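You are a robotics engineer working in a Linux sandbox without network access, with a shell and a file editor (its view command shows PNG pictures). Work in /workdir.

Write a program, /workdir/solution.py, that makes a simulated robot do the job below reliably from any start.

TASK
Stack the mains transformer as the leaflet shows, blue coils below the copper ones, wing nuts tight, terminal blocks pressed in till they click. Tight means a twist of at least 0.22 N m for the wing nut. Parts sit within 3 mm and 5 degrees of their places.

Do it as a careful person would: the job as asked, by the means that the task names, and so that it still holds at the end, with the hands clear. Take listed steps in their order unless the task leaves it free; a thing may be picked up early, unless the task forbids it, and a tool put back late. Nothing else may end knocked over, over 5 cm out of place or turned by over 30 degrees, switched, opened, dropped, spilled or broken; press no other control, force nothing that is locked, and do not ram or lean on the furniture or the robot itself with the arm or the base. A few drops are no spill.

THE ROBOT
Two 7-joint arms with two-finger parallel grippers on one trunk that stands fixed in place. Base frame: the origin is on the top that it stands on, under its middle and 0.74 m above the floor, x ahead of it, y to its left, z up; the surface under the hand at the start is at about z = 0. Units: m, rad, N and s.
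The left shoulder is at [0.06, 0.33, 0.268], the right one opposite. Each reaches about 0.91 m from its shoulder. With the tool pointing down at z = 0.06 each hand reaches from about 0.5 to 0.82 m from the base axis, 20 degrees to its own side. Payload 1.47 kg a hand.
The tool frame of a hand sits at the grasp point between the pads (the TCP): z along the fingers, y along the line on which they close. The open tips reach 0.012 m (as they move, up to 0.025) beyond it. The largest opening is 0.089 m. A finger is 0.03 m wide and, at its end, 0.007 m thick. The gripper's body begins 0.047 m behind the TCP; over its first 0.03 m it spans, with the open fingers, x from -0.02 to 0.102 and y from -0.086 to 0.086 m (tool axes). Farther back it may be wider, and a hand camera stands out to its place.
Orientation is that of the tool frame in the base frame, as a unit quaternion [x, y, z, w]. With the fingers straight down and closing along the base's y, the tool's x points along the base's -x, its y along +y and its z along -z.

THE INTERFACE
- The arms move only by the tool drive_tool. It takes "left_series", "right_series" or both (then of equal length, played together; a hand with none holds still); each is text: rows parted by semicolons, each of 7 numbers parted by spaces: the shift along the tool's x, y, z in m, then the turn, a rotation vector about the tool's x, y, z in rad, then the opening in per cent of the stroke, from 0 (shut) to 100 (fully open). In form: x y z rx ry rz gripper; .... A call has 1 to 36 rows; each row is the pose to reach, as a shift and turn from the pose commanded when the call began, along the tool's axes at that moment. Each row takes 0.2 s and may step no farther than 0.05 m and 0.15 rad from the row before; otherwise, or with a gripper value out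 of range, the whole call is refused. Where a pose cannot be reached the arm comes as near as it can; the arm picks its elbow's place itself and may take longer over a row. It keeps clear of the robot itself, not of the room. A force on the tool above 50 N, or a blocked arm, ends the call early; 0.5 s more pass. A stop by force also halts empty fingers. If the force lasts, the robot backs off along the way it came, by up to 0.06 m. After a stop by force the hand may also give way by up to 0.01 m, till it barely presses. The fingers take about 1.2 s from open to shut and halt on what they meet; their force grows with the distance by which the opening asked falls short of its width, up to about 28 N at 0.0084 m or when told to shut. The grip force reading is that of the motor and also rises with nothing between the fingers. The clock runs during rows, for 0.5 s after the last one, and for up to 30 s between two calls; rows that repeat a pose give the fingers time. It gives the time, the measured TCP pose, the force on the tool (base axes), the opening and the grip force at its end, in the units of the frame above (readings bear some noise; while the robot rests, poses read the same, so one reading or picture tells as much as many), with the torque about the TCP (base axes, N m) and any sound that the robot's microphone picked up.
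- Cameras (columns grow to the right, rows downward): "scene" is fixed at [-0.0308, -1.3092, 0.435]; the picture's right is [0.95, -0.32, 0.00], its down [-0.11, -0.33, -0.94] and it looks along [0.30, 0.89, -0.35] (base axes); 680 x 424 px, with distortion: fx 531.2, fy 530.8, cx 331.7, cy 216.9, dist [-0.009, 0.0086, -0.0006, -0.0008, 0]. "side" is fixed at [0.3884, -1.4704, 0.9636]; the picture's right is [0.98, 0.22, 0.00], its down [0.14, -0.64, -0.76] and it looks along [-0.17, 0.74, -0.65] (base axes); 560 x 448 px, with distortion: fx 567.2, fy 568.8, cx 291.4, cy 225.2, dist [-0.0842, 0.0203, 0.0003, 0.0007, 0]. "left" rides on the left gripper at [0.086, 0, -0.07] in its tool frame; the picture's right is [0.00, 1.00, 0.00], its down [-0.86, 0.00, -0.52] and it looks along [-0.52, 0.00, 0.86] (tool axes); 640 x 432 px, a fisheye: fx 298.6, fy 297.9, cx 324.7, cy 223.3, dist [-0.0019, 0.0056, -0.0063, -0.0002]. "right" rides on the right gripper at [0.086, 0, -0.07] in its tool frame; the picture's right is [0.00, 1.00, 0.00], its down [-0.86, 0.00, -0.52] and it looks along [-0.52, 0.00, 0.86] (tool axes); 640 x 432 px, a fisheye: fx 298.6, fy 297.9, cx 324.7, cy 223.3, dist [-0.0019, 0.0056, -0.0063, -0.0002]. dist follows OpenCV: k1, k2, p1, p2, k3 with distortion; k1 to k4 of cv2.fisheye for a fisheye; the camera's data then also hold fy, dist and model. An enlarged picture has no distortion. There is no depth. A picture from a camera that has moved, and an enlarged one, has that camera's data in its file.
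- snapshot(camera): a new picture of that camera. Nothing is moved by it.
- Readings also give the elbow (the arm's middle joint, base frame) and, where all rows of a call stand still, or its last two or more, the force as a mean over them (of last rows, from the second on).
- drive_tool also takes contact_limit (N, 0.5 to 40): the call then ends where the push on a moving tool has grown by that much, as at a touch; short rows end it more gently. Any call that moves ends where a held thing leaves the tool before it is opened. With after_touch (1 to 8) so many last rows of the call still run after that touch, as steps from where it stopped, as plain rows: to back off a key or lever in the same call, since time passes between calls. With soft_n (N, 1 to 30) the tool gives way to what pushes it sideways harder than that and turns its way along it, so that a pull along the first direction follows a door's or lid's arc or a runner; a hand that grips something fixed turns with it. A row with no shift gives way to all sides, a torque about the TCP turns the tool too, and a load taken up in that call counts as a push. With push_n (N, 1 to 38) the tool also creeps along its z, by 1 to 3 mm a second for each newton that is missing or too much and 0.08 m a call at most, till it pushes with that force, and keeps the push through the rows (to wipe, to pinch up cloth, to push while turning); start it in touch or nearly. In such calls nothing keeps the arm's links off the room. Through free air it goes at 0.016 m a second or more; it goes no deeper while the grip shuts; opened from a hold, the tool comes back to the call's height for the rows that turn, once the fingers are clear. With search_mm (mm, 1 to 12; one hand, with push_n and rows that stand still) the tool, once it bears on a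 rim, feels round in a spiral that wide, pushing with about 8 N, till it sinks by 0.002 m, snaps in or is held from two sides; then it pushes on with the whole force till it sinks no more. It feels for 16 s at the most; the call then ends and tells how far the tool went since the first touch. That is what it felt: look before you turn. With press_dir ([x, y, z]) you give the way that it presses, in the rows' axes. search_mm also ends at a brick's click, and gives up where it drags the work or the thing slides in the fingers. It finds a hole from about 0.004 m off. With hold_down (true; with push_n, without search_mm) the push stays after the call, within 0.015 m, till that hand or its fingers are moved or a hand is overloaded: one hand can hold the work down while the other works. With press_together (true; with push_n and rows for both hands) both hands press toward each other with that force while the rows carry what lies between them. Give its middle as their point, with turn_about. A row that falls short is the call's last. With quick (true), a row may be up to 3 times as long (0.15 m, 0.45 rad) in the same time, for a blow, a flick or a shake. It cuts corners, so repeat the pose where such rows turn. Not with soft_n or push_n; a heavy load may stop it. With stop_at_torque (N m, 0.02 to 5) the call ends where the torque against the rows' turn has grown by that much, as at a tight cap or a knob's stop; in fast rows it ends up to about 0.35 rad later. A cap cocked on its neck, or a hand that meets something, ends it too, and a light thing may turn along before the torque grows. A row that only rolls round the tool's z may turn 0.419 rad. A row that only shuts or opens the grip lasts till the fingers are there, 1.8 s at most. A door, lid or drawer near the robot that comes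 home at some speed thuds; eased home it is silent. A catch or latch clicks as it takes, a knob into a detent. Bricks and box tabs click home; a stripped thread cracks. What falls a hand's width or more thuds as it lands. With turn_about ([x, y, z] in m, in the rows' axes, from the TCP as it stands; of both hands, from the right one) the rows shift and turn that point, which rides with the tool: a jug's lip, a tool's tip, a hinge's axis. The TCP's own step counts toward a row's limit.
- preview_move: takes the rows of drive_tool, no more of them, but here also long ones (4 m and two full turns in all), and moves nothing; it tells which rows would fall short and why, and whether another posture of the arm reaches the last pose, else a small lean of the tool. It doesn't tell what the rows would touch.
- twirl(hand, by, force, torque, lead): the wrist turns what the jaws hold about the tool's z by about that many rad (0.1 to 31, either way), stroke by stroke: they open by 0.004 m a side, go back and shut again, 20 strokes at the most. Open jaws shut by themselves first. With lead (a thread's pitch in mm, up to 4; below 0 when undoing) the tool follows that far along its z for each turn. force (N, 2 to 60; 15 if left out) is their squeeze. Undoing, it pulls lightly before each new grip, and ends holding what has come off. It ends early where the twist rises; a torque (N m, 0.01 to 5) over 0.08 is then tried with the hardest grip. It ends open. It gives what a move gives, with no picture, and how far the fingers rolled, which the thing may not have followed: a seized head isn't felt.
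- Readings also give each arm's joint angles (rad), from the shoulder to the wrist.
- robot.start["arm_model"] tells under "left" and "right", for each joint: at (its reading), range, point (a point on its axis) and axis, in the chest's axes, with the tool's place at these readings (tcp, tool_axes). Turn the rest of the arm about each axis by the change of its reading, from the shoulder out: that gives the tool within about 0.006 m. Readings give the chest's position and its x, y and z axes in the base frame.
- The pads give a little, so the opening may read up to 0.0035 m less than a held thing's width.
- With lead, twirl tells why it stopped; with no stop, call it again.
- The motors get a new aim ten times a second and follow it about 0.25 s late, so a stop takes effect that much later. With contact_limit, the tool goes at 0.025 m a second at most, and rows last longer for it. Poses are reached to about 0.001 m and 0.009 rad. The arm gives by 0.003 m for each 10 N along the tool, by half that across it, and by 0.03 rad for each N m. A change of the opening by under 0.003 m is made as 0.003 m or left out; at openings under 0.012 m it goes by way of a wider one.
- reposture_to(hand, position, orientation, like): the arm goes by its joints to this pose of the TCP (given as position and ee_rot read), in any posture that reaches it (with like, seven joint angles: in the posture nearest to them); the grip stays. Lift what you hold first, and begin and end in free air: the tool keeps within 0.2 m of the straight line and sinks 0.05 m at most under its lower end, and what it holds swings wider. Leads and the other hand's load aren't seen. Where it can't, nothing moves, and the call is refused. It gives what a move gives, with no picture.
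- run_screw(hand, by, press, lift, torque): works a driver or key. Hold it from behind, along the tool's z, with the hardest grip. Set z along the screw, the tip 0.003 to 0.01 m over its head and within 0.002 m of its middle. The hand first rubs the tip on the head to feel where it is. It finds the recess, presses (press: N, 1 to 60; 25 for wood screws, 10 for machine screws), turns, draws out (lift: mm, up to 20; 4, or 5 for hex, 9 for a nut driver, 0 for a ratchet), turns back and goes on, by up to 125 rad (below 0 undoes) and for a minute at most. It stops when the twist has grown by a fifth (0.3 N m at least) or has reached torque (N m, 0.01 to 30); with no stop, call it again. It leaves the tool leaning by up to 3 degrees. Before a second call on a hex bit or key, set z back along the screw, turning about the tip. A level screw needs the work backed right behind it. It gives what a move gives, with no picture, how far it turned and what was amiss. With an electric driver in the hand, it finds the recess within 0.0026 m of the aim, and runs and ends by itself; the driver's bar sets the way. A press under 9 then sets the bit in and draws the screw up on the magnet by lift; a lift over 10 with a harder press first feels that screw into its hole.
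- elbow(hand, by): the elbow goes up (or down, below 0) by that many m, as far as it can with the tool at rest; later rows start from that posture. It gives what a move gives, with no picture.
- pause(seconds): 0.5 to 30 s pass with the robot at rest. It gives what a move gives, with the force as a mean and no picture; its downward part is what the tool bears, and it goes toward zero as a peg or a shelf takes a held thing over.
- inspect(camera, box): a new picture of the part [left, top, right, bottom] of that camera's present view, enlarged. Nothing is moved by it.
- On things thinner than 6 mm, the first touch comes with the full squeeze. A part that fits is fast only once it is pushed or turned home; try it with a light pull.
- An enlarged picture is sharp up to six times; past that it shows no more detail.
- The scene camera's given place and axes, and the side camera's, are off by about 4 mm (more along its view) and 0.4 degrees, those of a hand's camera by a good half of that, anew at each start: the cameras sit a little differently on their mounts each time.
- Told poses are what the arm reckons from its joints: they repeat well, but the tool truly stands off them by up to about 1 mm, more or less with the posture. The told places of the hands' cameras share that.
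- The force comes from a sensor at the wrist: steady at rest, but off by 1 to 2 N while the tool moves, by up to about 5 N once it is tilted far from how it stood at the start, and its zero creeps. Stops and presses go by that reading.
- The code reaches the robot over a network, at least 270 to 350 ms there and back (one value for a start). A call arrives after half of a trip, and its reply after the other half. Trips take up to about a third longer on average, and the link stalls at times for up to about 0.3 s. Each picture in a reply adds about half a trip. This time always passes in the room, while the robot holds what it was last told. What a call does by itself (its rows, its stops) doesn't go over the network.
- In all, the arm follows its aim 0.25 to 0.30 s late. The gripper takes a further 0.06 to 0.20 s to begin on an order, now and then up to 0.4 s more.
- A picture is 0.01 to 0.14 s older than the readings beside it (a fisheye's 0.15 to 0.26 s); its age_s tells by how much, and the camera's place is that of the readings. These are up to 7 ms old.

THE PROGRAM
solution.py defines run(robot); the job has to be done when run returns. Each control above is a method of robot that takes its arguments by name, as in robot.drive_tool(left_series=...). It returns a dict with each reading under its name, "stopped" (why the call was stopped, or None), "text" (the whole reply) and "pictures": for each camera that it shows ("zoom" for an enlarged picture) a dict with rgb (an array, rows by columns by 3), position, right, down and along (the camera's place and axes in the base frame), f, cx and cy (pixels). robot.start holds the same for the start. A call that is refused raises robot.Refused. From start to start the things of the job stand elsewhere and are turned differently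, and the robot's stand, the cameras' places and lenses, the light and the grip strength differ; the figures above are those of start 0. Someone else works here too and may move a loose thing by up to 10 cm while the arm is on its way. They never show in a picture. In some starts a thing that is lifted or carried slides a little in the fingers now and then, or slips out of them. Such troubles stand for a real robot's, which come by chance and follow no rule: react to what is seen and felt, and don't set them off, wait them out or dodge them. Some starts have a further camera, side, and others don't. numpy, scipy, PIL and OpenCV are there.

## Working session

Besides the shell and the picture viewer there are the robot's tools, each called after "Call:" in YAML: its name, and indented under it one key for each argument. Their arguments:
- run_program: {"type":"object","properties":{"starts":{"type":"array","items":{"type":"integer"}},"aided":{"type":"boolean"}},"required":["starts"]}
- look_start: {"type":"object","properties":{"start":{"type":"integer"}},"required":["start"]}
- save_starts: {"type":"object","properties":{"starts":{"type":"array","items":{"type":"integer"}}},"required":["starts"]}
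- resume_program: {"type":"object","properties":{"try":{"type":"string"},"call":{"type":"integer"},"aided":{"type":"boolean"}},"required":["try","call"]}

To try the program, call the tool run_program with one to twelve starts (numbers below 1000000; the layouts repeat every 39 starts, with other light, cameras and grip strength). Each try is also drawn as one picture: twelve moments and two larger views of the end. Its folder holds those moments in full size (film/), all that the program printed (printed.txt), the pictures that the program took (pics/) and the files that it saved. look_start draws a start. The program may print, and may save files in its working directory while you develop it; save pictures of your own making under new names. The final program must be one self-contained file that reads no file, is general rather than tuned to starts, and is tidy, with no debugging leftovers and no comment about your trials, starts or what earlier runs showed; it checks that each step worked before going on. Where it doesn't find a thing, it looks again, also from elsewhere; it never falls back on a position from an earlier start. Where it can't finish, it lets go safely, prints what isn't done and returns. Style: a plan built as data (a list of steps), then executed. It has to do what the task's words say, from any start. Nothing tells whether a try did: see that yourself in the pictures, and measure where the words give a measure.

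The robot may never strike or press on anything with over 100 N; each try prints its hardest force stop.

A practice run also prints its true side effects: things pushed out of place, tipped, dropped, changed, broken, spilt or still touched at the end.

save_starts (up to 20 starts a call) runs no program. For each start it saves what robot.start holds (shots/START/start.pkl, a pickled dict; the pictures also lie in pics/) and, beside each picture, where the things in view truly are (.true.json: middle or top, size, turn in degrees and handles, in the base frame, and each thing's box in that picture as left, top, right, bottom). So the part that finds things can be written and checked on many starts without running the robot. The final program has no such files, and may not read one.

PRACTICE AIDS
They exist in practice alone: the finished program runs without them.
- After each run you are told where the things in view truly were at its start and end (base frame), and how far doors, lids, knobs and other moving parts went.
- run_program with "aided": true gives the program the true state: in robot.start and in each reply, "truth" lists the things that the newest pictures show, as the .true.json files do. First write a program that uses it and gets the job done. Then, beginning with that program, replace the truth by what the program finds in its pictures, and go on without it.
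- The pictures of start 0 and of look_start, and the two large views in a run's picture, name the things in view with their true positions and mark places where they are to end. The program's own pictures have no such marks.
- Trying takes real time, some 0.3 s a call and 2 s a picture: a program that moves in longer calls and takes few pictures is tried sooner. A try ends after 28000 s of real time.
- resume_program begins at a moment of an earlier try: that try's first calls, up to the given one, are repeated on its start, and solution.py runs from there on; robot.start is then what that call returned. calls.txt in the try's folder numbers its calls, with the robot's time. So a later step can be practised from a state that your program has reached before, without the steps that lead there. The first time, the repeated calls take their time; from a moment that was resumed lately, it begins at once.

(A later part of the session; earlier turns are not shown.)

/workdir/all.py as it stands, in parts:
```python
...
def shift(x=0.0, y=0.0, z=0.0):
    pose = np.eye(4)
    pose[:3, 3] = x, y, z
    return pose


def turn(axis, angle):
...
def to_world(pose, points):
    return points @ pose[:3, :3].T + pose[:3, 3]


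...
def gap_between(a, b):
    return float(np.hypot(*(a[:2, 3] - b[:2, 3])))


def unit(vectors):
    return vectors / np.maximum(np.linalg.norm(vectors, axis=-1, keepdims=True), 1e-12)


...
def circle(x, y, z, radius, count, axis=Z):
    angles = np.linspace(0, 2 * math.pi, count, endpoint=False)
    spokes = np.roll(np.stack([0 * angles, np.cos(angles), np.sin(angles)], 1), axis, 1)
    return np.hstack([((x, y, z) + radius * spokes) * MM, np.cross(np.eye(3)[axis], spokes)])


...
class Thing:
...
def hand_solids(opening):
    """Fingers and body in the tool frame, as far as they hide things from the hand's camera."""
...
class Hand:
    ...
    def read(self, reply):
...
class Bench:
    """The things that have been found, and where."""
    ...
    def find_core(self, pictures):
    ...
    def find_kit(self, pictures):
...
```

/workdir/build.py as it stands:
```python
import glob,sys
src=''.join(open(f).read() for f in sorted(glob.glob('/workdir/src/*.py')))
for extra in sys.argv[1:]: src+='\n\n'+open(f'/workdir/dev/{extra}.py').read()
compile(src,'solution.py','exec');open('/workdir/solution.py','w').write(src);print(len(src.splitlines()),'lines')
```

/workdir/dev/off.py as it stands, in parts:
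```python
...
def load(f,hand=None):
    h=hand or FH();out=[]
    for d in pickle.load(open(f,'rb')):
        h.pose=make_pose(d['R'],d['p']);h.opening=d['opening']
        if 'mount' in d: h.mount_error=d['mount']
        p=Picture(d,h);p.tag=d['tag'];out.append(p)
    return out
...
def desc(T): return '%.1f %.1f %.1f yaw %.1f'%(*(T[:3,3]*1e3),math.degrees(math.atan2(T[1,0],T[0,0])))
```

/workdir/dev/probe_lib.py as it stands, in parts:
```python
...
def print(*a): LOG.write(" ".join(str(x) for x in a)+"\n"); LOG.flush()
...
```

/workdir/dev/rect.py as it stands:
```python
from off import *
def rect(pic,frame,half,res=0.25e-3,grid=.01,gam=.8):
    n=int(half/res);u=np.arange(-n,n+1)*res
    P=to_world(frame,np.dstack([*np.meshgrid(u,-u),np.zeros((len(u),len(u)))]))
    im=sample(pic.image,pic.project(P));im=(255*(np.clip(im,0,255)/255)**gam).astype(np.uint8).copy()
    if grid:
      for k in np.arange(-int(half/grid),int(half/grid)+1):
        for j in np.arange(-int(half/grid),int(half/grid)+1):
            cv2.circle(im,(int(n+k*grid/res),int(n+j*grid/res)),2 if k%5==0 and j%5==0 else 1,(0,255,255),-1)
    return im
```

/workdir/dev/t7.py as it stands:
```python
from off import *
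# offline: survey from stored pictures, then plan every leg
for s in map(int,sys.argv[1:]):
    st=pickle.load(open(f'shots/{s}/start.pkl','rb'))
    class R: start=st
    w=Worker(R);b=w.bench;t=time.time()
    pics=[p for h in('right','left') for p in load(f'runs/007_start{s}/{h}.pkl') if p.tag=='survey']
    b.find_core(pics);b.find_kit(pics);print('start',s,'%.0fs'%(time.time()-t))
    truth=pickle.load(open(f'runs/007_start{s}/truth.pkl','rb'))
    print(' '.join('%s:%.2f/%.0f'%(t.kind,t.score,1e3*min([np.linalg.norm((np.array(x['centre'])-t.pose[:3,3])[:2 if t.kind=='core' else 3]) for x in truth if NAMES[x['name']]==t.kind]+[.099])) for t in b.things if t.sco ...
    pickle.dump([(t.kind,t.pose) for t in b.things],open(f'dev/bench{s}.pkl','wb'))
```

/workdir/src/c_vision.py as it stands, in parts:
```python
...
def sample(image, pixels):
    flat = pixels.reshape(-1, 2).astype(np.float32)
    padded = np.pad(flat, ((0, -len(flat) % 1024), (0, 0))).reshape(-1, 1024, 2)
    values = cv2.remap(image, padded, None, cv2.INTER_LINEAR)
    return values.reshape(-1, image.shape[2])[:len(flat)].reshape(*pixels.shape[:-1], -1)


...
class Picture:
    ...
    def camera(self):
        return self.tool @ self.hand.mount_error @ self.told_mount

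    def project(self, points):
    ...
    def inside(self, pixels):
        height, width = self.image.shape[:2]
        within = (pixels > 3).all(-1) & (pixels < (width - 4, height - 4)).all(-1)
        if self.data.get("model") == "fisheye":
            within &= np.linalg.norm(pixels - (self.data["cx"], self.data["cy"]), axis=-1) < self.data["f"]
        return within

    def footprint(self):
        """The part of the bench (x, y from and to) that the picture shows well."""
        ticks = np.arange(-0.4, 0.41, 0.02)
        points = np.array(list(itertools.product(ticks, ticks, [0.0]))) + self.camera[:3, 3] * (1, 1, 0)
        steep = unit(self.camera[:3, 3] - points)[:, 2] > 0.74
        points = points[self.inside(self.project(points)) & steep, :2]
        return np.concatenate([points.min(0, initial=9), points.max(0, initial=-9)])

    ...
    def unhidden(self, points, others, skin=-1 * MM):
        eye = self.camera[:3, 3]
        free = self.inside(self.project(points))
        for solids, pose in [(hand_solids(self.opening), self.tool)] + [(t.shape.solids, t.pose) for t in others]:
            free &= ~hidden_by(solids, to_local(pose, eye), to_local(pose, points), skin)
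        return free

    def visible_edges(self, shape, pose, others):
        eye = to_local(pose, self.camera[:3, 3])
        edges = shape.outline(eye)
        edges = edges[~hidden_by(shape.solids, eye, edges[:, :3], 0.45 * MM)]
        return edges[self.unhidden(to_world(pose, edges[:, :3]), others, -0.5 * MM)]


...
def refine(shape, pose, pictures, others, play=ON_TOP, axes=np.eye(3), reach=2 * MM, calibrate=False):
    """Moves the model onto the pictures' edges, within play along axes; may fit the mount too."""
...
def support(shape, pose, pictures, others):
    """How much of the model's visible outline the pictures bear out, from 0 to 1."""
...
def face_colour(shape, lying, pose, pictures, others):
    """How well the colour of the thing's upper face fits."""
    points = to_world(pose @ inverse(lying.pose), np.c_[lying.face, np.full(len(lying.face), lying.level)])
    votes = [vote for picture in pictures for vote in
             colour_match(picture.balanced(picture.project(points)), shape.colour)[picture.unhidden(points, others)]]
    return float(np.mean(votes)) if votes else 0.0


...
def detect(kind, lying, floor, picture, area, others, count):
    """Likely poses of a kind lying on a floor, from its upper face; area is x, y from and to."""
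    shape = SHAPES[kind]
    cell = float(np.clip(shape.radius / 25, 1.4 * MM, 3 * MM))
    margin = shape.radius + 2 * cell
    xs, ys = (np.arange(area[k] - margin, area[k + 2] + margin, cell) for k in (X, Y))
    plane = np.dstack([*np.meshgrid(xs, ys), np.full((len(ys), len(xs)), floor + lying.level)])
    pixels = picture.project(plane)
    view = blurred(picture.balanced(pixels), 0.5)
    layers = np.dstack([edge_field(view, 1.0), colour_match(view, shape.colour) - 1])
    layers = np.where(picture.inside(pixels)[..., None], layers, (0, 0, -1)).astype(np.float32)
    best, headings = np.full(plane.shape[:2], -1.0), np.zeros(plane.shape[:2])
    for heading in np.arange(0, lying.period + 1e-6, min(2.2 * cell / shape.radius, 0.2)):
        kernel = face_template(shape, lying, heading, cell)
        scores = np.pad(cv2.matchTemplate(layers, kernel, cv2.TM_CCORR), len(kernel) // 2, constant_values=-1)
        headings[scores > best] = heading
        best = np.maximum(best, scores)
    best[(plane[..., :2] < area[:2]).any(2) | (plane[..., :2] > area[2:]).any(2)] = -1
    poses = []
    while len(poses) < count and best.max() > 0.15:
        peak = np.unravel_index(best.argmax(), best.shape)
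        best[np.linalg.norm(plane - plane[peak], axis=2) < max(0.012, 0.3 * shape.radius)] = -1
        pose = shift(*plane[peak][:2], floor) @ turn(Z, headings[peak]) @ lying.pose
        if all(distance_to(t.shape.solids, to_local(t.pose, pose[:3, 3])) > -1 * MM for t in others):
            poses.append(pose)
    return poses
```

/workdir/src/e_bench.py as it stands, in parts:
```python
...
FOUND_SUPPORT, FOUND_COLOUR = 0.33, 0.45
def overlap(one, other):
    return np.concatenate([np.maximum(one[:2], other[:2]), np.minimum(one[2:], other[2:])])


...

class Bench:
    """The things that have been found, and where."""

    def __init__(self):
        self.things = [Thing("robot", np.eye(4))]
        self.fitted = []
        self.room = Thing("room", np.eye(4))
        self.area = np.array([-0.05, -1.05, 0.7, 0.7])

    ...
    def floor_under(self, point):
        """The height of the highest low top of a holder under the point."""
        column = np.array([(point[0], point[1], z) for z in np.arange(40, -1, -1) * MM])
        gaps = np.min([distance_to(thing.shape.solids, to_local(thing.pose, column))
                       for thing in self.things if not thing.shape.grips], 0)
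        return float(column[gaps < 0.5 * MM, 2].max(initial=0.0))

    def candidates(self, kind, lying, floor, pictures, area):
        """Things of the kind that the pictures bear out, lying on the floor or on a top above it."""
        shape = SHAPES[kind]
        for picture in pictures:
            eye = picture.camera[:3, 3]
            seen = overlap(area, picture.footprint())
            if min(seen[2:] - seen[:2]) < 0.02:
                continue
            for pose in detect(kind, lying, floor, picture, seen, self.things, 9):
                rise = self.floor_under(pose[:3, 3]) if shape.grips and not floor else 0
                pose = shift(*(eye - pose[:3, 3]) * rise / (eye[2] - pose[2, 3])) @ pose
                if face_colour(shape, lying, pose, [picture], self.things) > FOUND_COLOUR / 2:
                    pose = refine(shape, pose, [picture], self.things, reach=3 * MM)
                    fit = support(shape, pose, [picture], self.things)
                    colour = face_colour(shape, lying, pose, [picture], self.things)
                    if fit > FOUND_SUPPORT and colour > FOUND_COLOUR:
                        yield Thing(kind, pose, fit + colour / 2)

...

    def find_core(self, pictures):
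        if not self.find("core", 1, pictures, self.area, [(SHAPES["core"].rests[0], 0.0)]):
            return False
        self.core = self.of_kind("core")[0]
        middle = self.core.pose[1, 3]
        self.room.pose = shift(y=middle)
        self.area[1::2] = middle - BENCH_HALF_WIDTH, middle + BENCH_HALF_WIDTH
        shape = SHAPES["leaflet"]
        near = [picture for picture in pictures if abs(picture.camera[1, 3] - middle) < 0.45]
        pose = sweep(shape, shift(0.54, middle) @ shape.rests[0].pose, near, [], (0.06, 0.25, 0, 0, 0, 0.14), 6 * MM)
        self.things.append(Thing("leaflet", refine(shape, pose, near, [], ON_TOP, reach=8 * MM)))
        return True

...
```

```bash
cd /workdir && cat > dev/t8.py <<'EOF'
from rect import *
import cProfile,pstats
for s in (0,8):
    pics=[p for h in('right','left') for p in load(f'runs/007_start{s}/{h}.pkl') if p.tag=='survey']
    truth=pickle.load(open(f'runs/007_start{s}/truth.pkl','rb'))
    y=[t for t in truth if 'yoke' in t['name']][0]
    th=[Thing(*t) for t in pickle.load(open(f'dev/bench{s}.pkl','rb'))]
    f=[t for t in th if t.kind=='yoke'][0];print(desc(f.pose));th.remove(f)
    T=shift(*y['centre'])@turn(Z,math.radians(y['yaw']));sh=f.shape
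    for p in pics:
        fp=p.footprint();r=refine(sh,T,[p],th,reach=3*MM)
        c=detect('yoke',sh.rests[0],0,p,fp,th,30)
        print(fp,'%.2f %.2f'%(support(sh,r,[p],th),face_colour(sh,sh.rests[0],r,[p],th)),[(i,round(gap_between(a,T)*1e3)) for i,a in enumerate(c) if gap_between(a,T)<.03],'false %.2f'%support(sh,refine(sh,f.pose,[p],th,reach=3*MM),[p],th))
b=Bench();pr=cProfile.Profile();pr.enable();b.find_core(pics);b.find_kit(pics)
pr.disable();pstats.Stats(pr).sort_stats('cumtime').print_stats(18)
EOF
python3 dev/t8.py | cut -c1-150
```

```text
149.4 -577.7 22.0 yaw 36.5
[-0.01 -1.2   0.68 -0.4 ] 0.74 1.00 [] false -0.08
[-0.01 -0.95  0.67 -0.15] 0.73 1.00 [] false -0.03
[ 0.02 -0.7   0.7   0.1 ] 0.00 0.00 [] false 0.68
[-0.01 -0.45  0.67  0.35] 0.61 1.00 [(18, 7)] false -0.05
[ 0.03 -0.    0.71  0.8 ] 0.64 1.00 [] false 0.00
[-0.   -0.23  0.68  0.57] 0.41 1.00 [(8, 23)] false -0.00
220.1 75.6 12.0 yaw 56.2
[-0.01 -1.2   0.67 -0.4 ] 0.00 0.00 [] false 0.00
[-0.   -0.95  0.68 -0.15] 0.70 1.00 [] false 0.43
[ 0.03 -0.7   0.71  0.1 ] 0.71 1.00 [] false 0.40
[-0.   -0.45  0.68  0.35] 0.49 0.00 [] false 0.44
[0.02 0.   0.7  0.8 ] 0.60 0.00 [] false 0.43
[-0.01 -0.23  0.67  0.57] 0.66 1.00 [(15, 29), (19, 5)] false 0.45
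         4311844 function calls in 56.723 seconds

   Ordered by: cumulative time
   List reduced from 237 to 18 due to restriction <18>

   ncalls  tottime  percall  cumtime  percall filename:lineno(function)
       11    0.001    0.000   55.876    5.080 /workdir/all.py:907(find)
      166    0.039    0.000   55.875    0.337 /workdir/all.py:889(candidates)
        1    0.000    0.000   46.792   46.792 /workdir/all.py:931(find_kit)
       66    2.099    0.032   44.024    0.667 /workdir/all.py:605(detect)
     2184   34.251    0.016   34.251    0.016 {matchTemplate}
        1    0.000    0.000    9.931    9.931 /workdir/all.py:918(find_core)
      326    0.134    0.000    9.882    0.030 /workdir/all.py:520(refine)
     2632    0.131    0.000    8.982    0.003 /workdir/all.py:502(edge_equations)
   447131    7.126    0.000    7.126    0.000 {method 'reduce' of 'numpy.ufunc' objects}
    60465    3.539    0.000    6.888    0.000 /workdir/all.py:326(hidden_by)
     3017    0.061    0.000    6.842    0.002 /workdir/all.py:471(visible_edges)
     3767    0.165    0.000    6.483    0.002 /workdir/all.py:464(unhidden)
     2632    0.649    0.000    2.262    0.001 /workdir/all.py:482(nearest_edges)
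    21271    1.134    0.000    1.952    0.000 /workdir/all.py:417(project)
     2184    0.236    0.000    1.806    0.001 /workdir/all.py:588(face_template)
    72420    0.037    0.000    1.250    0.000 {method 'max' of 'numpy.ndarray' objects}
```

```bash
cd /workdir && python3 - <<'EOF'
s=open('src/e_bench.py').read()
a=s.index("    def candidates(");b=s.index("    def find_core(")
s=s[:a]+'''    def judged(self, kind, pose, picture):
        pose = refine(SHAPES[kind], pose, [picture], self.things, reach=3 * MM)
        return Thing(kind, pose, support(SHAPES[kind], pose, [picture], self.things))

    def candidates(self, kind, lying, floor, picture, area):
        """Things of the kind that the picture bears out, lying on the floor or on a holder above it."""
        shape, eye = SHAPES[kind], picture.camera[:3, 3]
        for pose in detect(kind, lying, floor, picture, area, self.things, 8):
            rise = self.floor_under(pose[:3, 3]) if shape.grips and not floor else 0
            pose = shift(*(eye - pose[:3, 3]) * rise / (eye[2] - pose[2, 3])) @ pose
            if face_colour(shape, lying, pose, [picture], self.things) > FOUND_COLOUR / 2:
                thing = self.judged(kind, pose, picture)
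                if thing.score > FOUND_SUPPORT and face_colour(shape, lying, thing.pose, [picture],
                                                               self.things) > FOUND_COLOUR:
                    yield thing

    def find(self, kind, count, pictures, area, ways):
        """Adds the likeliest things of the kind; ways are pairs of a rest and a floor."""
        found = []
        for picture in pictures if count else []:
            seen = overlap(overlap(area, picture.footprint()), picture.camera[1, 3] + np.array([-9, -0.22, 9, 0.22]))
            if min(seen[2:] - seen[:2]) > 0.02:
                found += [thing for way in ways for thing in self.candidates(kind, *way, picture, seen)]
        found = distinct(found)[:count + 4]
        for thing in found:
            views = [self.judged(kind, thing.pose, picture).score for picture in pictures
                     if picture.shows(thing, self.things)]
            thing.score = float(np.mean([thing.score, *views]))
        found = [thing for thing in distinct(found)[:count] if thing.score > FOUND_SUPPORT]
        self.things += found
        return found

'''+s[b:]
s=s.replace('''class Bench:''','''def distinct(things):
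    """The things by falling score, less those that lie within a better one."""
    kept = []
    for thing in sorted(things, key=lambda thing: -thing.score):
        if all(gap_between(thing.pose, other.pose) > min(thing.shape.radius, 20 * MM) for other in kept):
            kept.append(thing)
    return kept


class Bench:''')
open('src/e_bench.py','w').write(s)
s=open('src/c_vision.py').read()
s=s.replace('''    def visible_edges(self''','''    def shows(self, thing, others):
        """Whether the thing is in plain view, and not far off."""
        points = to_world(thing.pose, thing.shape.edges[:, :3])
        steep = unit(self.camera[:3, 3] - thing.pose[:3, 3])[2] > 0.74
        return steep and self.unhidden(points, [other for other in others if other.shape.edges.size]).mean() > 0.7

    def explained(self, things):
        """A mask of the pixels that the hand and the things take up; of a board, only its rim."""
        mask = np.zeros(self.image.shape[:2], np.uint8)
        grid = np.array(list(itertools.product((-1, -0.5, 0, 0.5, 1), repeat=3)))
        solids = [(hand_solids(self.opening), self.tool)]
        for thing in things:
            if thing.kind == "board":
                rim = self.project(to_world(thing.pose, thing.shape.edges[:, :3]))
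                for column, row in np.clip(rim, -99, 999).astype(int).tolist():
                    cv2.circle(mask, (column, row), 3, 1, -1)
            elif thing.kind not in ("pedestal", "blocks"):
                solids.append((thing.shape.solids, thing.pose))
        for solid, pose in [(solid, pose) for group, pose in solids for solid in group]:
            points = to_world(pose, solid[:3] + grid * (solid[3:6] + 2 * MM))
            points = points[(points[:, 2] > -5 * MM) & (points[:, 2] < self.camera[2, 3] - 0.02)]
            if len(points):
                cv2.fillConvexPoly(mask, cv2.convexHull(np.clip(self.project(points), -999, 1999).astype(np.int32)), 1)
        return mask[..., None].astype(np.float32)

    def visible_edges(self''')
s=s.replace('''    layers = np.where(picture.inside(pixels)''','''    layers[..., :2] *= 1 - sample(picture.explained(others), pixels)
    layers = np.where(picture.inside(pixels)''')
open('src/c_vision.py','w').write(s)
EOF
export OMP_NUM_THREADS=1 OPENBLAS_NUM_THREADS=1; python3 dev/t7.py 0 3 4 6 & python3 dev/t7.py 7 8 9 13; wait
```

```text
start 0 39s
core:0.70/1 board:0.89/99 bar:0.87/2 spacer:0.86/1 spacer:0.84/1 spacer:0.84/1 spacer:0.82/1 blue coil:0.87/1 blue coil:0.80/2 copper coil:0.94/0 copper coil:0.87/1 sleeve:0.85/1 sleeve:0.80/1 washer:0.87/1 washer:0.75/3 yoke:0.40/10 terminal:0.52/99 terminal:0.51/99 nut:0.63/99 nut:0.57/1
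start 3 37s
core:0.72/3 board:0.89/99 bar:0.87/2 spacer:0.79/1 spacer:0.77/1 spacer:0.77/1 spacer:0.71/3 blue coil:0.85/2 blue coil:0.84/2 copper coil:0.87/2 copper coil:0.80/4 sleeve:0.82/2 sleeve:0.72/2 washer:0.67/2 washer:0.53/2 yoke:0.73/4 terminal:0.44/99 terminal:0.39/99 nut:0.60/99 nut:0.52/2
start 4 43s
core:0.67/1 board:0.91/99 bar:0.88/1 spacer:0.83/2 spacer:0.82/1 spacer:0.82/1 spacer:0.79/2 blue coil:0.84/2 blue coil:0.84/1 copper coil:0.87/2 copper coil:0.83/2 sleeve:0.89/1 sleeve:0.85/1 washer:0.87/1 washer:0.82/1 yoke:0.69/2 terminal:0.44/99 terminal:0.44/99 nut:0.63/99 nut:0.41/2
start 6 43s
core:0.69/4 board:0.89/99 bar:0.88/1 spacer:0.83/3 spacer:0.82/3 spacer:0.80/2 spacer:0.75/3 blue coil:0.85/2 blue coil:0.78/2 copper coil:0.85/3 copper coil:0.83/4 sleeve:0.86/3 sleeve:0.80/2 washer:0.73/2 washer:0.67/3 yoke:0.71/3 terminal:0.57/99 terminal:0.53/99 nut:0.57/99 nut:0.53/3
start 7 42s
core:0.58/3 board:0.90/99 bar:0.85/2 spacer:0.81/2 spacer:0.79/3 spacer:0.76/4 spacer:0.75/4 blue coil:0.85/4 blue coil:0.81/3 copper coil:0.86/3 copper coil:0.75/2 sleeve:0.90/3 sleeve:0.78/2 washer:0.86/3 washer:0.75/3 yoke:0.76/2 terminal:0.52/99 terminal:0.45/99 nut:0.57/3 nut:0.54/69
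start 8 39s
core:0.58/4 board:0.79/99 bar:0.90/4 spacer:0.83/3 spacer:0.83/4 spacer:0.80/4 spacer:0.74/4 blue coil:0.86/3 blue coil:0.74/4 copper coil:0.88/3 copper coil:0.88/2 sleeve:0.88/2 sleeve:0.82/1 washer:0.61/3 washer:0.56/2 yoke:0.67/5 terminal:0.53/99 terminal:0.45/99 nut:0.54/1 nut:0.52/99
start 9 44s
core:0.64/4 board:0.90/99 bar:0.89/3 spacer:0.68/5 spacer:0.67/6 spacer:0.66/7 spacer:0.60/5 blue coil:0.82/4 blue coil:0.74/4 copper coil:0.81/3 copper coil:0.81/4 sleeve:0.88/4 sleeve:0.84/3 washer:0.86/3 washer:0.77/3 yoke:0.73/4 terminal:0.51/99 terminal:0.40/99 nut:0.62/99 nut:0.43/3
start 13 42s
core:0.65/1 board:0.88/99 bar:0.90/0 spacer:0.83/1 spacer:0.82/2 spacer:0.82/1 spacer:0.82/3 blue coil:0.85/2 blue coil:0.85/2 copper coil:0.82/1 copper coil:0.80/1 sleeve:0.88/1 sleeve:0.80/1 washer:0.87/1 washer:0.83/1 yoke:0.71/2 terminal:0.48/99 terminal:0.42/99 nut:0.48/2
```

```bash
cd /workdir && python3 build.py hooks
```

```text
1528 lines
```

Call:
run_program:
  starts: [1]
  aided: true

```text
start 1: the program ran to its end; ended at 294 s after 150 calls; force stops 0; side effects: tx primary0 is still touched; picture: runs/008_start1/film.png
truly, at the start (base frame, m): transformer core middle [0.382, -0.173, 0.075], turned -160.0 degrees; iron yoke middle [0.438, 0.223, 0.012], turned -134.0 degrees; clamp bar middle [0.215, -0.109, 0.016], turned -106.0 degrees; fibre spacer middle [0.371, 0.069, 0.02], turned -116.0 degrees; primary coil middle [0.208, 0.094, 0.014], turned 59.0 degrees; fibre spacer middle [0.333, -0.006, 0.02], turned -116.0 degrees; secondary coil middle [0.561, -0.399, 0.014], turned 38.0 degrees; stud sleeve middle [0.375, -0.37, 0.057], turned -92.0 degrees; steel washer middle [0.245, -0.365, 0.02], turned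 -92.0 degrees; fibre spacer middle [0.446, 0.032, 0.02], turned -116.0 degrees; primary coil middle [0.229, 0.246, 0.014], turned -28.0 degrees; fibre spacer middle [0.409, -0.043, 0.02], turned -116.0 degrees; secondary coil middle [0.147, -0.559, 0.014], turned 138.0 degrees; stud sleeve middle [0.37, -0.49, 0.057], turned -92.0 degrees; steel washer middle [0.24, -0.485, 0.02], turned -92.0 degrees; wing nut middle [0.161, -0.481, 0.008], turned -95.0 degrees
truly, at the end (base frame, m): transformer core middle [0.382, -0.173, 0.075], turned -160.0 degrees; iron yoke middle [0.438, 0.223, 0.012], turned -134.0 degrees; clamp bar middle [0.215, -0.109, 0.016], turned -106.0 degrees; fibre spacer middle [0.371, 0.069, 0.02], turned -116.0 degrees; primary coil middle [0.418, -0.161, 0.115], turned 19.0 degrees; fibre spacer middle [0.346, -0.187, 0.037], turned 110.0 degrees; secondary coil middle [0.561, -0.399, 0.014], turned 38.0 degrees; stud sleeve middle [0.375, -0.37, 0.057], turned -92.0 degrees; steel washer middle [0.245, -0.365, 0.02], turned -92.0 degrees; fibre spacer middle [0.446, 0.032, 0.02], turned -116.0 degrees; primary coil middle [0.229, 0.246, 0.014], turned -28.0 degrees; fibre spacer middle [0.418, -0.161, 0.037], turned -160.0 degrees; secondary coil middle [0.147, -0.559, 0.014], turned 138.0 degrees; stud sleeve middle [0.37, -0.49, 0.057], turned -92.0 degrees; steel washer middle [0.24, -0.485, 0.02], turned -92.0 degrees; wing nut middle [0.161, -0.481, 0.008], turned -95.0 degrees
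e "solution.py", line 1413, in bring
    self.put(leg)
    ~~~~~~~~^^^^^
  File "solution.py", line 1491, in g
    try: r=f(*a,**k)
           ~^^^^^^^^
  File "solution.py", line 1393, in put
    raise Trouble(f"the {thing.kind} does not go over")
<run_path>.Trouble: the blue coil does not go over
```

```bash
cd /workdir && cut -c1-230 runs/008_start1/log.txt | sed -n '14,150p'
```

```text
[22 40 35s] FIND copper coil ['(561.9 -402.8 14.0 y38.3 t0.0) 0.87', '(147.8 -559.7 14.0 y47.6 t0.0) 0.82']
[22 40 37s] FIND sleeve ['(371.1 -492.1 57.0 y0.0 t0.0) 0.83', '(376.3 -372.4 57.0 y0.0 t0.0) 0.80']
[22 40 39s] FIND washer ['(244.2 -366.1 19.5 y-0.0 t0.0) 0.86', '(240.2 -485.9 19.5 y-0.0 t0.0) 0.78']
[22 40 44s] FIND yoke ['(442.8 225.7 12.0 y46.0 t0.0) 0.73']
[22 40 50s] FIND terminal ['(394.3 -282.6 9.0 y142.8 t0.0) 0.50', '(268.6 -606.1 9.0 y166.3 t0.0) 0.46']
[22 40 58s] FIND nut ['(370.4 -557.6 8.0 y35.1 t0.0) 0.62', '(162.0 -482.1 8.0 y-94.4 t0.0) 0.51']
[22 40 58s] LEG spacer (412.7 -42.4 20.0 y63.6 t0.0) right w50 (412.7 -42.4 42.4 h64 l0) -> (416.8 -162.7 59.4 h19 l0) last cost 0.8 0.4s
[24 77 64s]    . drive r 27  (380.9 -175.5 199.8 h140 l-0) op 88.7 g0 F [0.2, -0.1, -0.2] Tz 0.0 q3 0.6 q7 -2.2  
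[27 82 66s]    . drive r 14  (381.0 -175.9 199.9 h66 l26) op 88.7 g0 F [0.2, 0.5, -0.5] Tz -0.02 q3 0.5 q7 -1.5  {'left_mean force': [-0.11, 0.31, 0.04], 'right_mean force': [0.19, 0.35, -0.33]}
[30 86 67s]    . drive r 14  (381.4 -175.2 330.6 h-8 l0) op 88.7 g0 F [0.2, -0.1, -0.2] Tz 0.0 q3 0.8 q7 0.1  {'left_mean force': [-0.11, 0.25, 0.08], 'right_mean force': [-0.03, -0.07, -0.16]}
[33 90 69s]    . drive r 14  (380.3 -175.0 199.5 h-84 l-9) op 88.7 g0 F [0.2, 0.3, -0.1] Tz 0.02 q3 1.1 q7 1.1  
[34 90 70s] CALIBRATED right True [ 0.58 -1.92  1.17  2.78  0.1  -0.73]
[36 98 72s]    . drive r 23  (412.1 -43.3 112.0 h64 l-0) op 62.0 g0 F [0.3, -0.1, -0.3] Tz 0.0 q3 1.8 q7 -0.9  
[37 98 73s]   measure#1 spacer True s0.86 (409.3 -43.5 20.0 y63.5 t0.0) moved [-3.38 -1.15  0.01] 0.1deg
[38 100 73s]    . drive r 2  (409.6 -42.6 82.3 h64 l0) op 62.0 g0 F [0.4, -0.1, -0.1] Tz 0.0 q3 1.9 q7 -0.9  
[39 101 73s]    . drive r 2  (409.4 -43.5 82.7 h63 l-0) op 62.0 g0 F [0.2, 0.0, -0.1] Tz 0.0 q3 1.9 q7 -0.9  
[40 103 74s]    . drive r 2  (409.4 -43.7 82.5 h64 l0) op 62.0 g0 F [0.3, 0.0, -0.1] Tz 0.0 q3 1.9 q7 -0.9  
[41 104 74s]    . drive r 2  (409.1 -43.9 82.5 h63 l0) op 62.0 g0 F [0.4, -0.1, -0.1] Tz 0.0 q3 1.9 q7 -0.9  
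[42 107 75s]    . drive r 13 {'contact_limit': 3} (409.6 -43.4 45.7 h63 l0) op 62.0 g0 F [0.2, 0.2, -0.2] Tz 0.0 q3 2.0 q7 -1.0  
[43 109 75s]    . drive r 4 {'contact_limit': 2} (409.9 -43.4 43.2 h63 l0) op 62.0 g0 F [0.1, 0.1, 0.0] Tz 0.01 q3 2.0 q7 -1.0  
[44 110 75s]    . drive r 2  (408.9 -43.6 43.4 h64 l0) op 62.0 g0 F [0.3, 0.0, 0.1] Tz 0.0 q3 2.0 q7 -1.0  
[45 111 76s]    . drive r 2  (409.0 -43.6 43.0 h63 l0) op 62.0 g0 F [0.2, -0.1, -0.1] Tz 0.0 q3 2.0 q7 -1.0  
[46 113 76s]    . drive r 2  (409.6 -43.4 42.7 h64 l-0) op 62.0 g0 F [0.3, 0.1, 0.0] Tz 0.0 q3 2.0 q7 -1.0  
[47 114 76s]    . drive r 2  (409.7 -43.5 42.7 h64 l-0) op 50.0 g24 F [0.4, -0.1, 0.2] Tz 0.01 q3 2.0 q7 -1.0  {'left_mean force': [-0.12, 0.3, 0.01], 'right_mean force': [0.3, -0.09, 0.07]}
[48 116 77s]    . drive r 2  (409.1 -43.6 83.0 h64 l-0) op 50.0 g23 F [0.3, 0.1, -0.2] Tz 0.0 q3 1.9 q7 -0.9  
[48 116 77s]  > put
[50 120 79s]    . drive r 14  (418.6 -161.2 164.0 h20 l-0) op 50.0 g24 F [0.3, -0.1, -0.3] Tz 0.01 q3 1.3 q7 -0.4  
[51 120 80s]   measure#2 spacer True s0.85 (418.7 -161.4 141.4 y19.7 t0.3) moved [ 0.34 -0.4   0.04] 0.2deg
[52 120 81s]   measure#3 core True s0.82 (381.9 -173.3 0.2 y19.6 t0.1) moved [-0.1   0.11  0.16] 0.1deg
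[53 122 81s]    . drive r 2  (417.9 -159.9 133.1 h20 l-0) op 50.0 g24 F [0.3, -0.1, -0.1] Tz 0.0 q3 1.4 q7 -0.5  
[54 123 82s]    . drive r 2  (417.6 -159.8 134.3 h19 l-0) op 50.0 g23 F [0.4, -0.2, -0.4] Tz -0.01 q3 1.4 q7 -0.4  
[55 125 82s]    . drive r 2  (417.7 -161.2 133.2 h20 l-1) op 50.0 g24 F [0.3, -0.1, -0.3] Tz 0.0 q3 1.4 q7 -0.4  
[56 125 83s]   measure#4 spacer True s0.84 (417.7 -161.2 110.7 y19.7 t0.3) moved [0.08 0.24 0.16] 0.1deg
[57 125 84s]   measure#5 core True s0.81 (382.0 -173.0 0.1 y19.6 t0.1) moved [ 0.08  0.24 -0.04] 0.0deg
[58 127 84s]    . drive r 2  (417.6 -160.1 134.3 h20 l-0) op 50.0 g23 F [0.2, -0.2, -0.3] Tz 0.0 q3 1.4 q7 -0.4  
[59 128 85s]    . drive r 2  (417.7 -160.1 133.1 h19 l0) op 50.0 g24 F [0.5, -0.1, -0.2] Tz 0.01 q3 1.4 q7 -0.4  
[60 130 85s]    . drive r 2  (417.9 -161.0 134.1 h20 l-1) op 50.0 g24 F [0.2, 0.0, -0.3] Tz 0.0 q3 1.4 q7 -0.4  
[61 133 86s]    . drive r 12 {'contact_limit': 3} (418.0 -160.4 122.4 h20 l0) op 50.0 g24 F [0.2, -0.2, -0.1] Tz 0.01 q3 1.4 q7 -0.5  
[62 137 88s]    . drive r 15 {'contact_limit': 6} (417.3 -160.0 64.3 h20 l-0) op 50.0 g24 F [0.3, 0.0, -0.2] Tz 0.01 q3 1.7 q7 -0.5  
[63 139 89s]    . drive r 7 {'contact_limit': 3} (418.3 -160.8 59.6 h20 l-0) op 50.0 g24 F [0.1, 0.1, 0.4] Tz 0.01 q3 1.7 q7 -0.5 stopped in row 7 (right hand): the force on the tool changed by as much as was asked; the  {'stopped
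[64 141 89s]    . drive r 2  (418.3 -160.8 59.5 h20 l-0) op 56.5 g0 F [0.1, -0.1, 0.0] Tz 0.0 q3 1.7 q7 -0.5  {'left_mean force': [-0.17, 0.34, 0.09], 'right_mean force': [0.11, 0.01, -0.02]}
[65 142 90s]    . drive r 4  (418.0 -160.7 163.7 h20 l-0) op 56.5 g0 F [0.4, -0.3, -0.1] Tz 0.0 q3 1.3 q7 -0.4  
[65 142 90s] LEG spacer (334.3 -8.2 20.0 y63.2 t0.0) left w50 (334.3 -8.2 42.4 h-27 l-0) -> (346.2 -185.8 59.5 h-160 l0) last cost 0.9 0.2s
[67 149 91s]    . drive r 25  (182.8 -646.6 360.1 h-69 l0) op 56.5 g0 F [0.4, 0.1, 0.0] Tz 0.0 q3 0.4 q7 -0.2  {'left_mean force': [-0.16, 0.35, 0.12], 'right_mean force': [0.24, -0.17, -0.15]}
[69 157 93s]    . drive l 36  (532.8 71.5 240.3 h60 l0) op 88.7 g0 F [-0.2, 0.1, 0.2] Tz -0.01 q3 0.4 q7 1.6  
[70 160 94s]    . drive l 12  (380.8 -172.9 199.7 h57 l-0) op 88.7 g0 F [-0.1, 0.4, 0.3] Tz -0.01 q3 0.5 q7 2.2  
[73 165 96s]    . drive l 14  (381.4 -172.2 199.7 h-17 l26) op 88.7 g0 F [0.7, -0.3, 0.3] Tz -0.04 q3 0.6 q7 1.3  {'left_mean force': [0.41, -0.39, 0.24], 'right_mean force': [0.38, -0.02, -0.11]}
[76 169 97s]    . drive l 14  (382.7 -173.8 329.5 h-92 l0) op 88.7 g0 F [0.2, 0.1, 0.0] Tz 0.0 q3 0.9 q7 -0.4  {'left_mean force': [0.13, 0.44, 0.25], 'right_mean force': [0.4, 0.09, -0.04]}
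[79 174 99s]    . drive l 14  (382.1 -173.0 200.6 h-166 l-9) op 88.7 g0 F [0.5, 0.1, 0.3] Tz -0.01 q3 1.0 q7 -1.4  
[80 174 100s] CALIBRATED left True [ 0.42 -0.15 -0.49 -3.27 -8.81  3.33]
[82 181 102s]    . drive l 23  (334.3 -8.0 112.5 h-27 l-0) op 62.0 g0 F [0.2, 0.3, 0.5] Tz 0.0 q3 0.8 q7 0.5  
[83 181 102s]   measure#6 spacer True s0.85 (334.2 -7.1 20.0 y63.3 t0.0) moved [-0.08  1.09  0.  ] 0.1deg
[84 183 103s]    . drive l 2  (333.3 -7.2 82.7 h-27 l0) op 62.0 g0 F [-0.1, 0.6, -0.1] Tz 0.0 q3 0.8 q7 0.6  
[85 184 103s]    . drive l 2  (334.9 -6.8 82.7 h-27 l0) op 62.0 g0 F [0.0, 0.4, 0.2] Tz 0.0 q3 0.8 q7 0.6  
[86 185 103s]    . drive l 2  (334.9 -6.9 82.6 h-27 l-0) op 62.0 g0 F [0.0, 0.5, 0.0] Tz 0.0 q3 0.8 q7 0.6  
[87 186 104s]    . drive l 2  (333.7 -8.0 82.8 h-27 l-0) op 62.0 g0 F [0.1, 0.4, -0.2] Tz 0.0 q3 0.8 q7 0.6  
[88 190 104s]    . drive l 13 {'contact_limit': 3} (334.6 -6.6 45.4 h-27 l0) op 62.0 g0 F [0.1, 0.4, 0.5] Tz -0.01 q3 0.8 q7 0.7  
[89 192 105s]    . drive l 4 {'contact_limit': 2} (333.8 -7.5 42.4 h-27 l0) op 62.0 g0 F [-0.1, 0.3, 0.3] Tz 0.0 q3 0.7 q7 0.7  
[90 193 105s]    . drive l 2  (333.8 -6.5 42.9 h-27 l0) op 62.0 g0 F [0.4, 0.5, 0.2] Tz 0.01 q3 0.7 q7 0.7  
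[91 194 106s]    . drive l 2  (335.0 -7.5 42.0 h-27 l0) op 62.0 g0 F [0.1, 0.5, -0.1] Tz -0.02 q3 0.7 q7 0.7  
[92 195 106s]    . drive l 2  (334.0 -7.7 42.8 h-27 l0) op 62.0 g0 F [0.3, 0.5, 0.0] Tz -0.01 q3 0.7 q7 0.7  
[93 197 107s]    . drive l 2  (333.9 -7.8 42.7 h-27 l0) op 50.0 g23 F [0.4, 0.4, 0.3] Tz -0.01 q3 0.7 q7 0.7  {'left_mean force': [0.27, 0.34, 0.19], 'right_mean force': [0.41, -0.01, -0.16]}
[94 198 107s]    . drive l 2  (333.6 -7.5 82.2 h-27 l0) op 50.0 g24 F [0.1, 0.2, -0.1] Tz -0.01 q3 0.8 q7 0.6  
[94 198 107s]  > put
[96 204 109s]    . drive l 23  (347.4 -185.8 164.0 h-161 l0) op 50.0 g24 F [0.2, 0.3, 0.0] Tz 0.0 q3 1.0 q7 -1.4  
[97 204 110s]   measure#7 spacer True s0.87 (347.9 -186.0 141.4 y-71.0 t0.1) moved [0.27 0.63 0.1 ] 0.6deg
[98 204 111s]   measure#8 core True s0.83 (382.4 -174.9 0.5 y19.4 t0.1) moved [-0.18 -0.38  0.41] 0.1deg
[99 207 111s]    . drive l 2  (345.3 -187.1 133.8 h-160 l-0) op 50.0 g23 F [0.2, 0.4, 0.0] Tz -0.02 q3 1.0 q7 -1.3  
[100 208 112s]    . drive l 2  (346.3 -187.6 134.5 h-160 l0) op 50.0 g24 F [0.1, 0.3, 0.0] Tz -0.01 q3 1.0 q7 -1.3  
[101 209 112s]    . drive l 2  (346.6 -187.8 134.6 h-160 l-0) op 50.0 g23 F [-0.1, 0.5, 0.0] Tz -0.01 q3 1.0 q7 -1.3  
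[102 209 113s]   measure#9 spacer True s0.86 (346.9 -188.0 111.8 y-70.6 t0.2) moved [-0.27 -0.1  -0.2 ] 0.1deg
[103 209 114s]   measure#10 core True s0.82 (382.2 -174.8 0.5 y19.4 t0.2) moved [-0.23  0.04 -0.02] 0.1deg
[104 212 114s]    . drive l 2  (345.4 -186.6 133.3 h-160 l-0) op 50.0 g23 F [0.1, 0.4, -0.2] Tz 0.0 q3 1.0 q7 -1.3  
[105 213 115s]    . drive l 2  (346.3 -187.4 134.6 h-160 l0) op 50.0 g24 F [-0.3, 0.2, 0.3] Tz -0.01 q3 1.0 q7 -1.3  
[106 214 115s]    . drive l 2  (346.2 -187.0 134.4 h-160 l-0) op 50.0 g23 F [-0.1, 0.2, 0.0] Tz -0.01 q3 1.0 q7 -1.3  
[107 218 116s]    . drive l 12 {'contact_limit': 3} (345.7 -187.2 122.7 h-160 l-0) op 50.0 g24 F [0.2, 0.4, 0.1] Tz 0.01 q3 1.0 q7 -1.3  
[108 221 117s]    . drive l 15 {'contact_limit': 6} (345.7 -187.0 65.5 h-160 l-0) op 50.0 g24 F [0.2, 0.2, 0.1] Tz -0.01 q3 0.9 q7 -1.3  
[109 224 118s]    . drive l 7 {'contact_limit': 3} (345.8 -187.4 60.1 h-160 l-0) op 50.0 g23 F [0.0, 0.5, 1.0] Tz 0.0 q3 0.9 q7 -1.3 stopped in row 7 (left hand): the force on the tool changed by as much as was asked; the c {'stop
[110 226 119s]    . drive l 2  (345.7 -187.5 60.1 h-160 l-0) op 56.0 g0 F [0.0, 0.1, 0.4] Tz 0.0 q3 0.9 q7 -1.3  {'left_mean force': [-0.05, 0.12, 0.44], 'right_mean force': [0.4, 0.0, -0.09]}
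[111 227 119s]    . drive l 4  (345.0 -186.7 164.5 h-160 l-0) op 56.0 g0 F [0.1, -0.1, 0.4] Tz -0.01 q3 1.0 q7 -1.3  
[111 227 120s] LEG blue coil (208.3 92.7 14.0 y58.6 t0.0) right w50 (208.3 92.7 27.6 h59 l-0) -> (417.8 -162.2 68.2 h19 l0) last cost 0.0 0.3s
[112 227 121s]   preview: left hand would fall short: row 19, 20, 21, 22, 23, 24 (row 19: the arm would meet the robot's body; short by 0.016 m and 2.321 rad; another posture of the arm reaches the last pose)
[112 227 121s]  > straighten
[114 232 122s]    . drive l 14  (263.3 -39.0 399.8 h-160 l0) op 56.0 g0 F [0.0, 0.4, 0.2] Tz 0.0 q3 2.1 q7 -1.4  {'left_mean force': [-0.28, 0.9, 0.18], 'right_mean force': [0.4, -0.1, -0.07]}
[115 235 123s]    . repos l  {'hand': 'left'} (263.1 -37.7 400.1 h-61 l0) op 56.0 g0 F [-0.1, 0.4, 0.4] Tz -0.01 q3 -0.0 q7 0.0  
[117 243 124s]    . drive l 35  (183.2 646.5 361.2 h69 l0) op 56.0 g0 F [0.0, 0.2, 0.2] Tz -0.01 q3 -0.7 q7 0.5  
[119 252 126s]    . drive r 36  (258.7 64.2 144.9 h52 l0) op 62.5 g0 F [-0.2, -0.1, -0.1] Tz 0.0 q3 1.5 q7 -0.3  
[120 254 127s]    . drive r 5  (209.2 92.7 97.9 h59 l0) op 62.5 g0 F [0.3, 0.1, 0.1] Tz -0.01 q3 1.7 q7 -0.4  
[121 254 128s]   measure#11 blue coil True s0.88 (207.8 93.4 14.0 y58.6 t0.0) moved [-0.41  0.74  0.02] 0.0deg
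[122 256 128s]    . drive r 2  (207.6 93.5 67.4 h58 l-0) op 62.5 g0 F [0.4, -0.2, 0.0] Tz 0.0 q3 1.8 q7 -0.4  
[123 257 128s]    . drive r 2  (207.6 93.5 67.6 h59 l-0) op 62.5 g0 F [0.3, -0.2, 0.2] Tz 0.0 q3 1.8 q7 -0.4  
[124 258 128s]    . drive r 2  (207.6 93.5 67.6 h59 l-0) op 62.5 g0 F [0.3, 0.0, 0.1] Tz 0.0 q3 1.8 q7 -0.4  
[125 260 129s]    . drive r 2  (207.7 93.5 68.1 h58 l0) op 62.5 g0 F [0.3, -0.1, 0.0] Tz 0.0 q3 1.8 q7 -0.4  
[126 263 129s]    . drive r 13 {'contact_limit': 3} (208.4 93.5 31.7 h58 l-0) op 62.5 g0 F [0.4, 0.0, 0.2] Tz 0.0 q3 1.9 q7 -0.5  
[127 265 130s]    . drive r 5 {'contact_limit': 2} (207.7 93.7 28.3 h59 l0) op 62.5 g0 F [0.2, 0.0, 0.0] Tz 0.0 q3 2.0 q7 -0.5  
[128 266 130s]    . drive r 2  (207.8 93.6 28.1 h59 l-0) op 62.5 g0 F [0.1, 0.0, 0.0] Tz 0.0 q3 2.0 q7 -0.5  
[129 267 130s]    . drive r 2  (207.8 93.6 28.1 h58 l-0) op 62.5 g0 F [0.2, 0.0, -0.2] Tz 0.0 q3 2.0 q7 -0.5  
[130 268 131s]    . drive r 2  (207.8 92.8 28.2 h58 l0) op 62.5 g0 F [0.0, 0.1, -0.1] Tz 0.0 q3 2.0 q7 -0.5  
[131 271 131s]    . drive r 2  (207.7 92.9 28.3 h58 l0) op 50.0 g24 F [0.0, 0.0, 0.0] Tz -0.01 q3 2.0 q7 -0.5  {'left_mean force': [-0.18, 0.23, 0.16], 'right_mean force': [0.07, 0.07, -0.01]}
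[132 272 132s]    . drive r 2  (207.9 92.4 68.3 h58 l0) op 50.0 g24 F [0.3, -0.1, -1.4] Tz -0.01 q3 1.8 q7 -0.4  
[132 272 132s]  > put
[134 276 133s]    . drive r 16  (417.6 -161.6 167.1 h19 l1) op 50.0 g24 F [0.3, 0.2, -1.5] Tz 0.0 q3 1.2 q7 -0.4  
[135 276 134s]   measure#12 blue coil True s0.91 (418.8 -161.7 152.8 y19.1 t0.4) moved [ 0.69 -0.36 -0.04] 0.4deg
[136 276 135s]   measure#13 core True s0.59 (382.2 -172.9 -0.2 y18.9 t0.5) moved [ 0.02  1.97 -0.72] 0.7deg
[137 279 136s]    . drive r 2  (417.1 -160.8 136.1 h19 l0) op 50.0 g23 F [0.2, 0.0, -1.2] Tz 0.0 q3 1.3 q7 -0.4  
[138 280 136s]    . drive r 2  (417.8 -160.4 135.5 h19 l0) op 50.0 g24 F [0.2, 0.1, -1.1] Tz 0.0 q3 1.3 q7 -0.4  
[139 281 137s]    . drive r 2  (417.0 -161.4 137.1 h19 l0) op 50.0 g24 F [0.2, 0.2, -1.4] Tz -0.01 q3 1.3 q7 -0.4  
[140 281 137s]   measure#14 blue coil True s0.86 (417.5 -161.7 123.0 y19.1 t0.1) moved [-0.56 -0.18  0.19] 0.1deg
[141 281 139s]   measure#15 core True s0.57 (382.0 -172.8 0.5 y19.1 t0.7) moved [-0.24  0.08  0.69] 0.4deg
[142 284 139s]    . drive r 2  (418.0 -161.3 136.0 h19 l0) op 50.0 g23 F [0.3, 0.0, -1.4] Tz -0.01 q3 1.3 q7 -0.4  
[143 285 140s]    . drive r 2  (417.7 -160.4 136.8 h19 l0) op 50.0 g24 F [0.2, 0.0, -1.2] Tz 0.0 q3 1.3 q7 -0.4  
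[144 286 140s]    . drive r 2  (417.7 -161.2 136.7 h19 l-0) op 50.0 g24 F [0.4, 0.1, -1.3] Tz 0.0 q3 1.4 q7 -0.4  
[145 286 141s]   measure#16 blue coil True s0.88 (418.3 -161.2 122.2 y19.1 t0.8) moved [ 0.18  0.21 -0.37] 0.1deg
[146 286 142s]   measure#17 core True s0.57 (382.0 -172.8 0.2 y19.0 t0.9) moved [ 0.03  0.03 -0.25] 0.2deg
[147 289 142s]    . drive r 2  (417.5 -161.1 136.0 h19 l0) op 50.0 g24 F [0.3, 0.1, -1.5] Tz 0.0 q3 1.3 q7 -0.4  
[148 290 143s]    . drive r 2  (417.4 -160.8 136.7 h19 l-0) op 50.0 g24 F [0.3, 0.0, -1.4] Tz -0.01 q3 1.4 q7 -0.4  
[149 291 143s]    . drive r 2  (417.8 -161.0 136.5 h19 l0) op 50.0 g24 F [0.1, 0.1, -1.2] Tz 0.0 q3 1.3 q7 -0.4  
[150 294 144s]    . drive r 11 {'contact_limit': 3} (417.8 -161.2 129.4 h19 l0) op 50.0 g24 F [-0.1, 0.4, -0.2] Tz 0.01 q3 1.4 q7 -0.4 stopped in row 9 (right hand): the force on the tool changed by as much as was asked; the  {'st
[150 294 144s] TROUBLE in put : the blue coil does not go over
[150 294 144s] Traceback (most recent call last):
  File "solution.py", line 1525, in run
    try: _run(_Robot(robot))
         ~~~~^^^^^^^^^^^^^^^
  File "solution.py", line 1450, in run
    worker.bring(step.kind, Seat(shift(step.x * MM, 0, step.z * MM), worker.bench.core, step.rise * MM))
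    ~~~~~~~~~~~~^^^^^^^^^^^^^^^^^^^^^^^^^^^^^^^^^^^^^^^^^^^^^^^^^^^^^^^^^^^^^^^^^^^^^^^^^^^^^^^^^^^^^^^^
  File "solution.py", line 1491, in g
    try: r=f(*a,**k)
           ~^^^^^^^^
  File "solution.py", line 1413, in bring
    self.put(leg)
    ~~~~~~~~^^^^^
  File "solution.py", line 1491, in g
    try: r=f(*a,**k)
           ~^^^^^^^^
  File "solution.py", line 1393, in put
    raise Trouble(f"the {thing.kind} does not go over")
```

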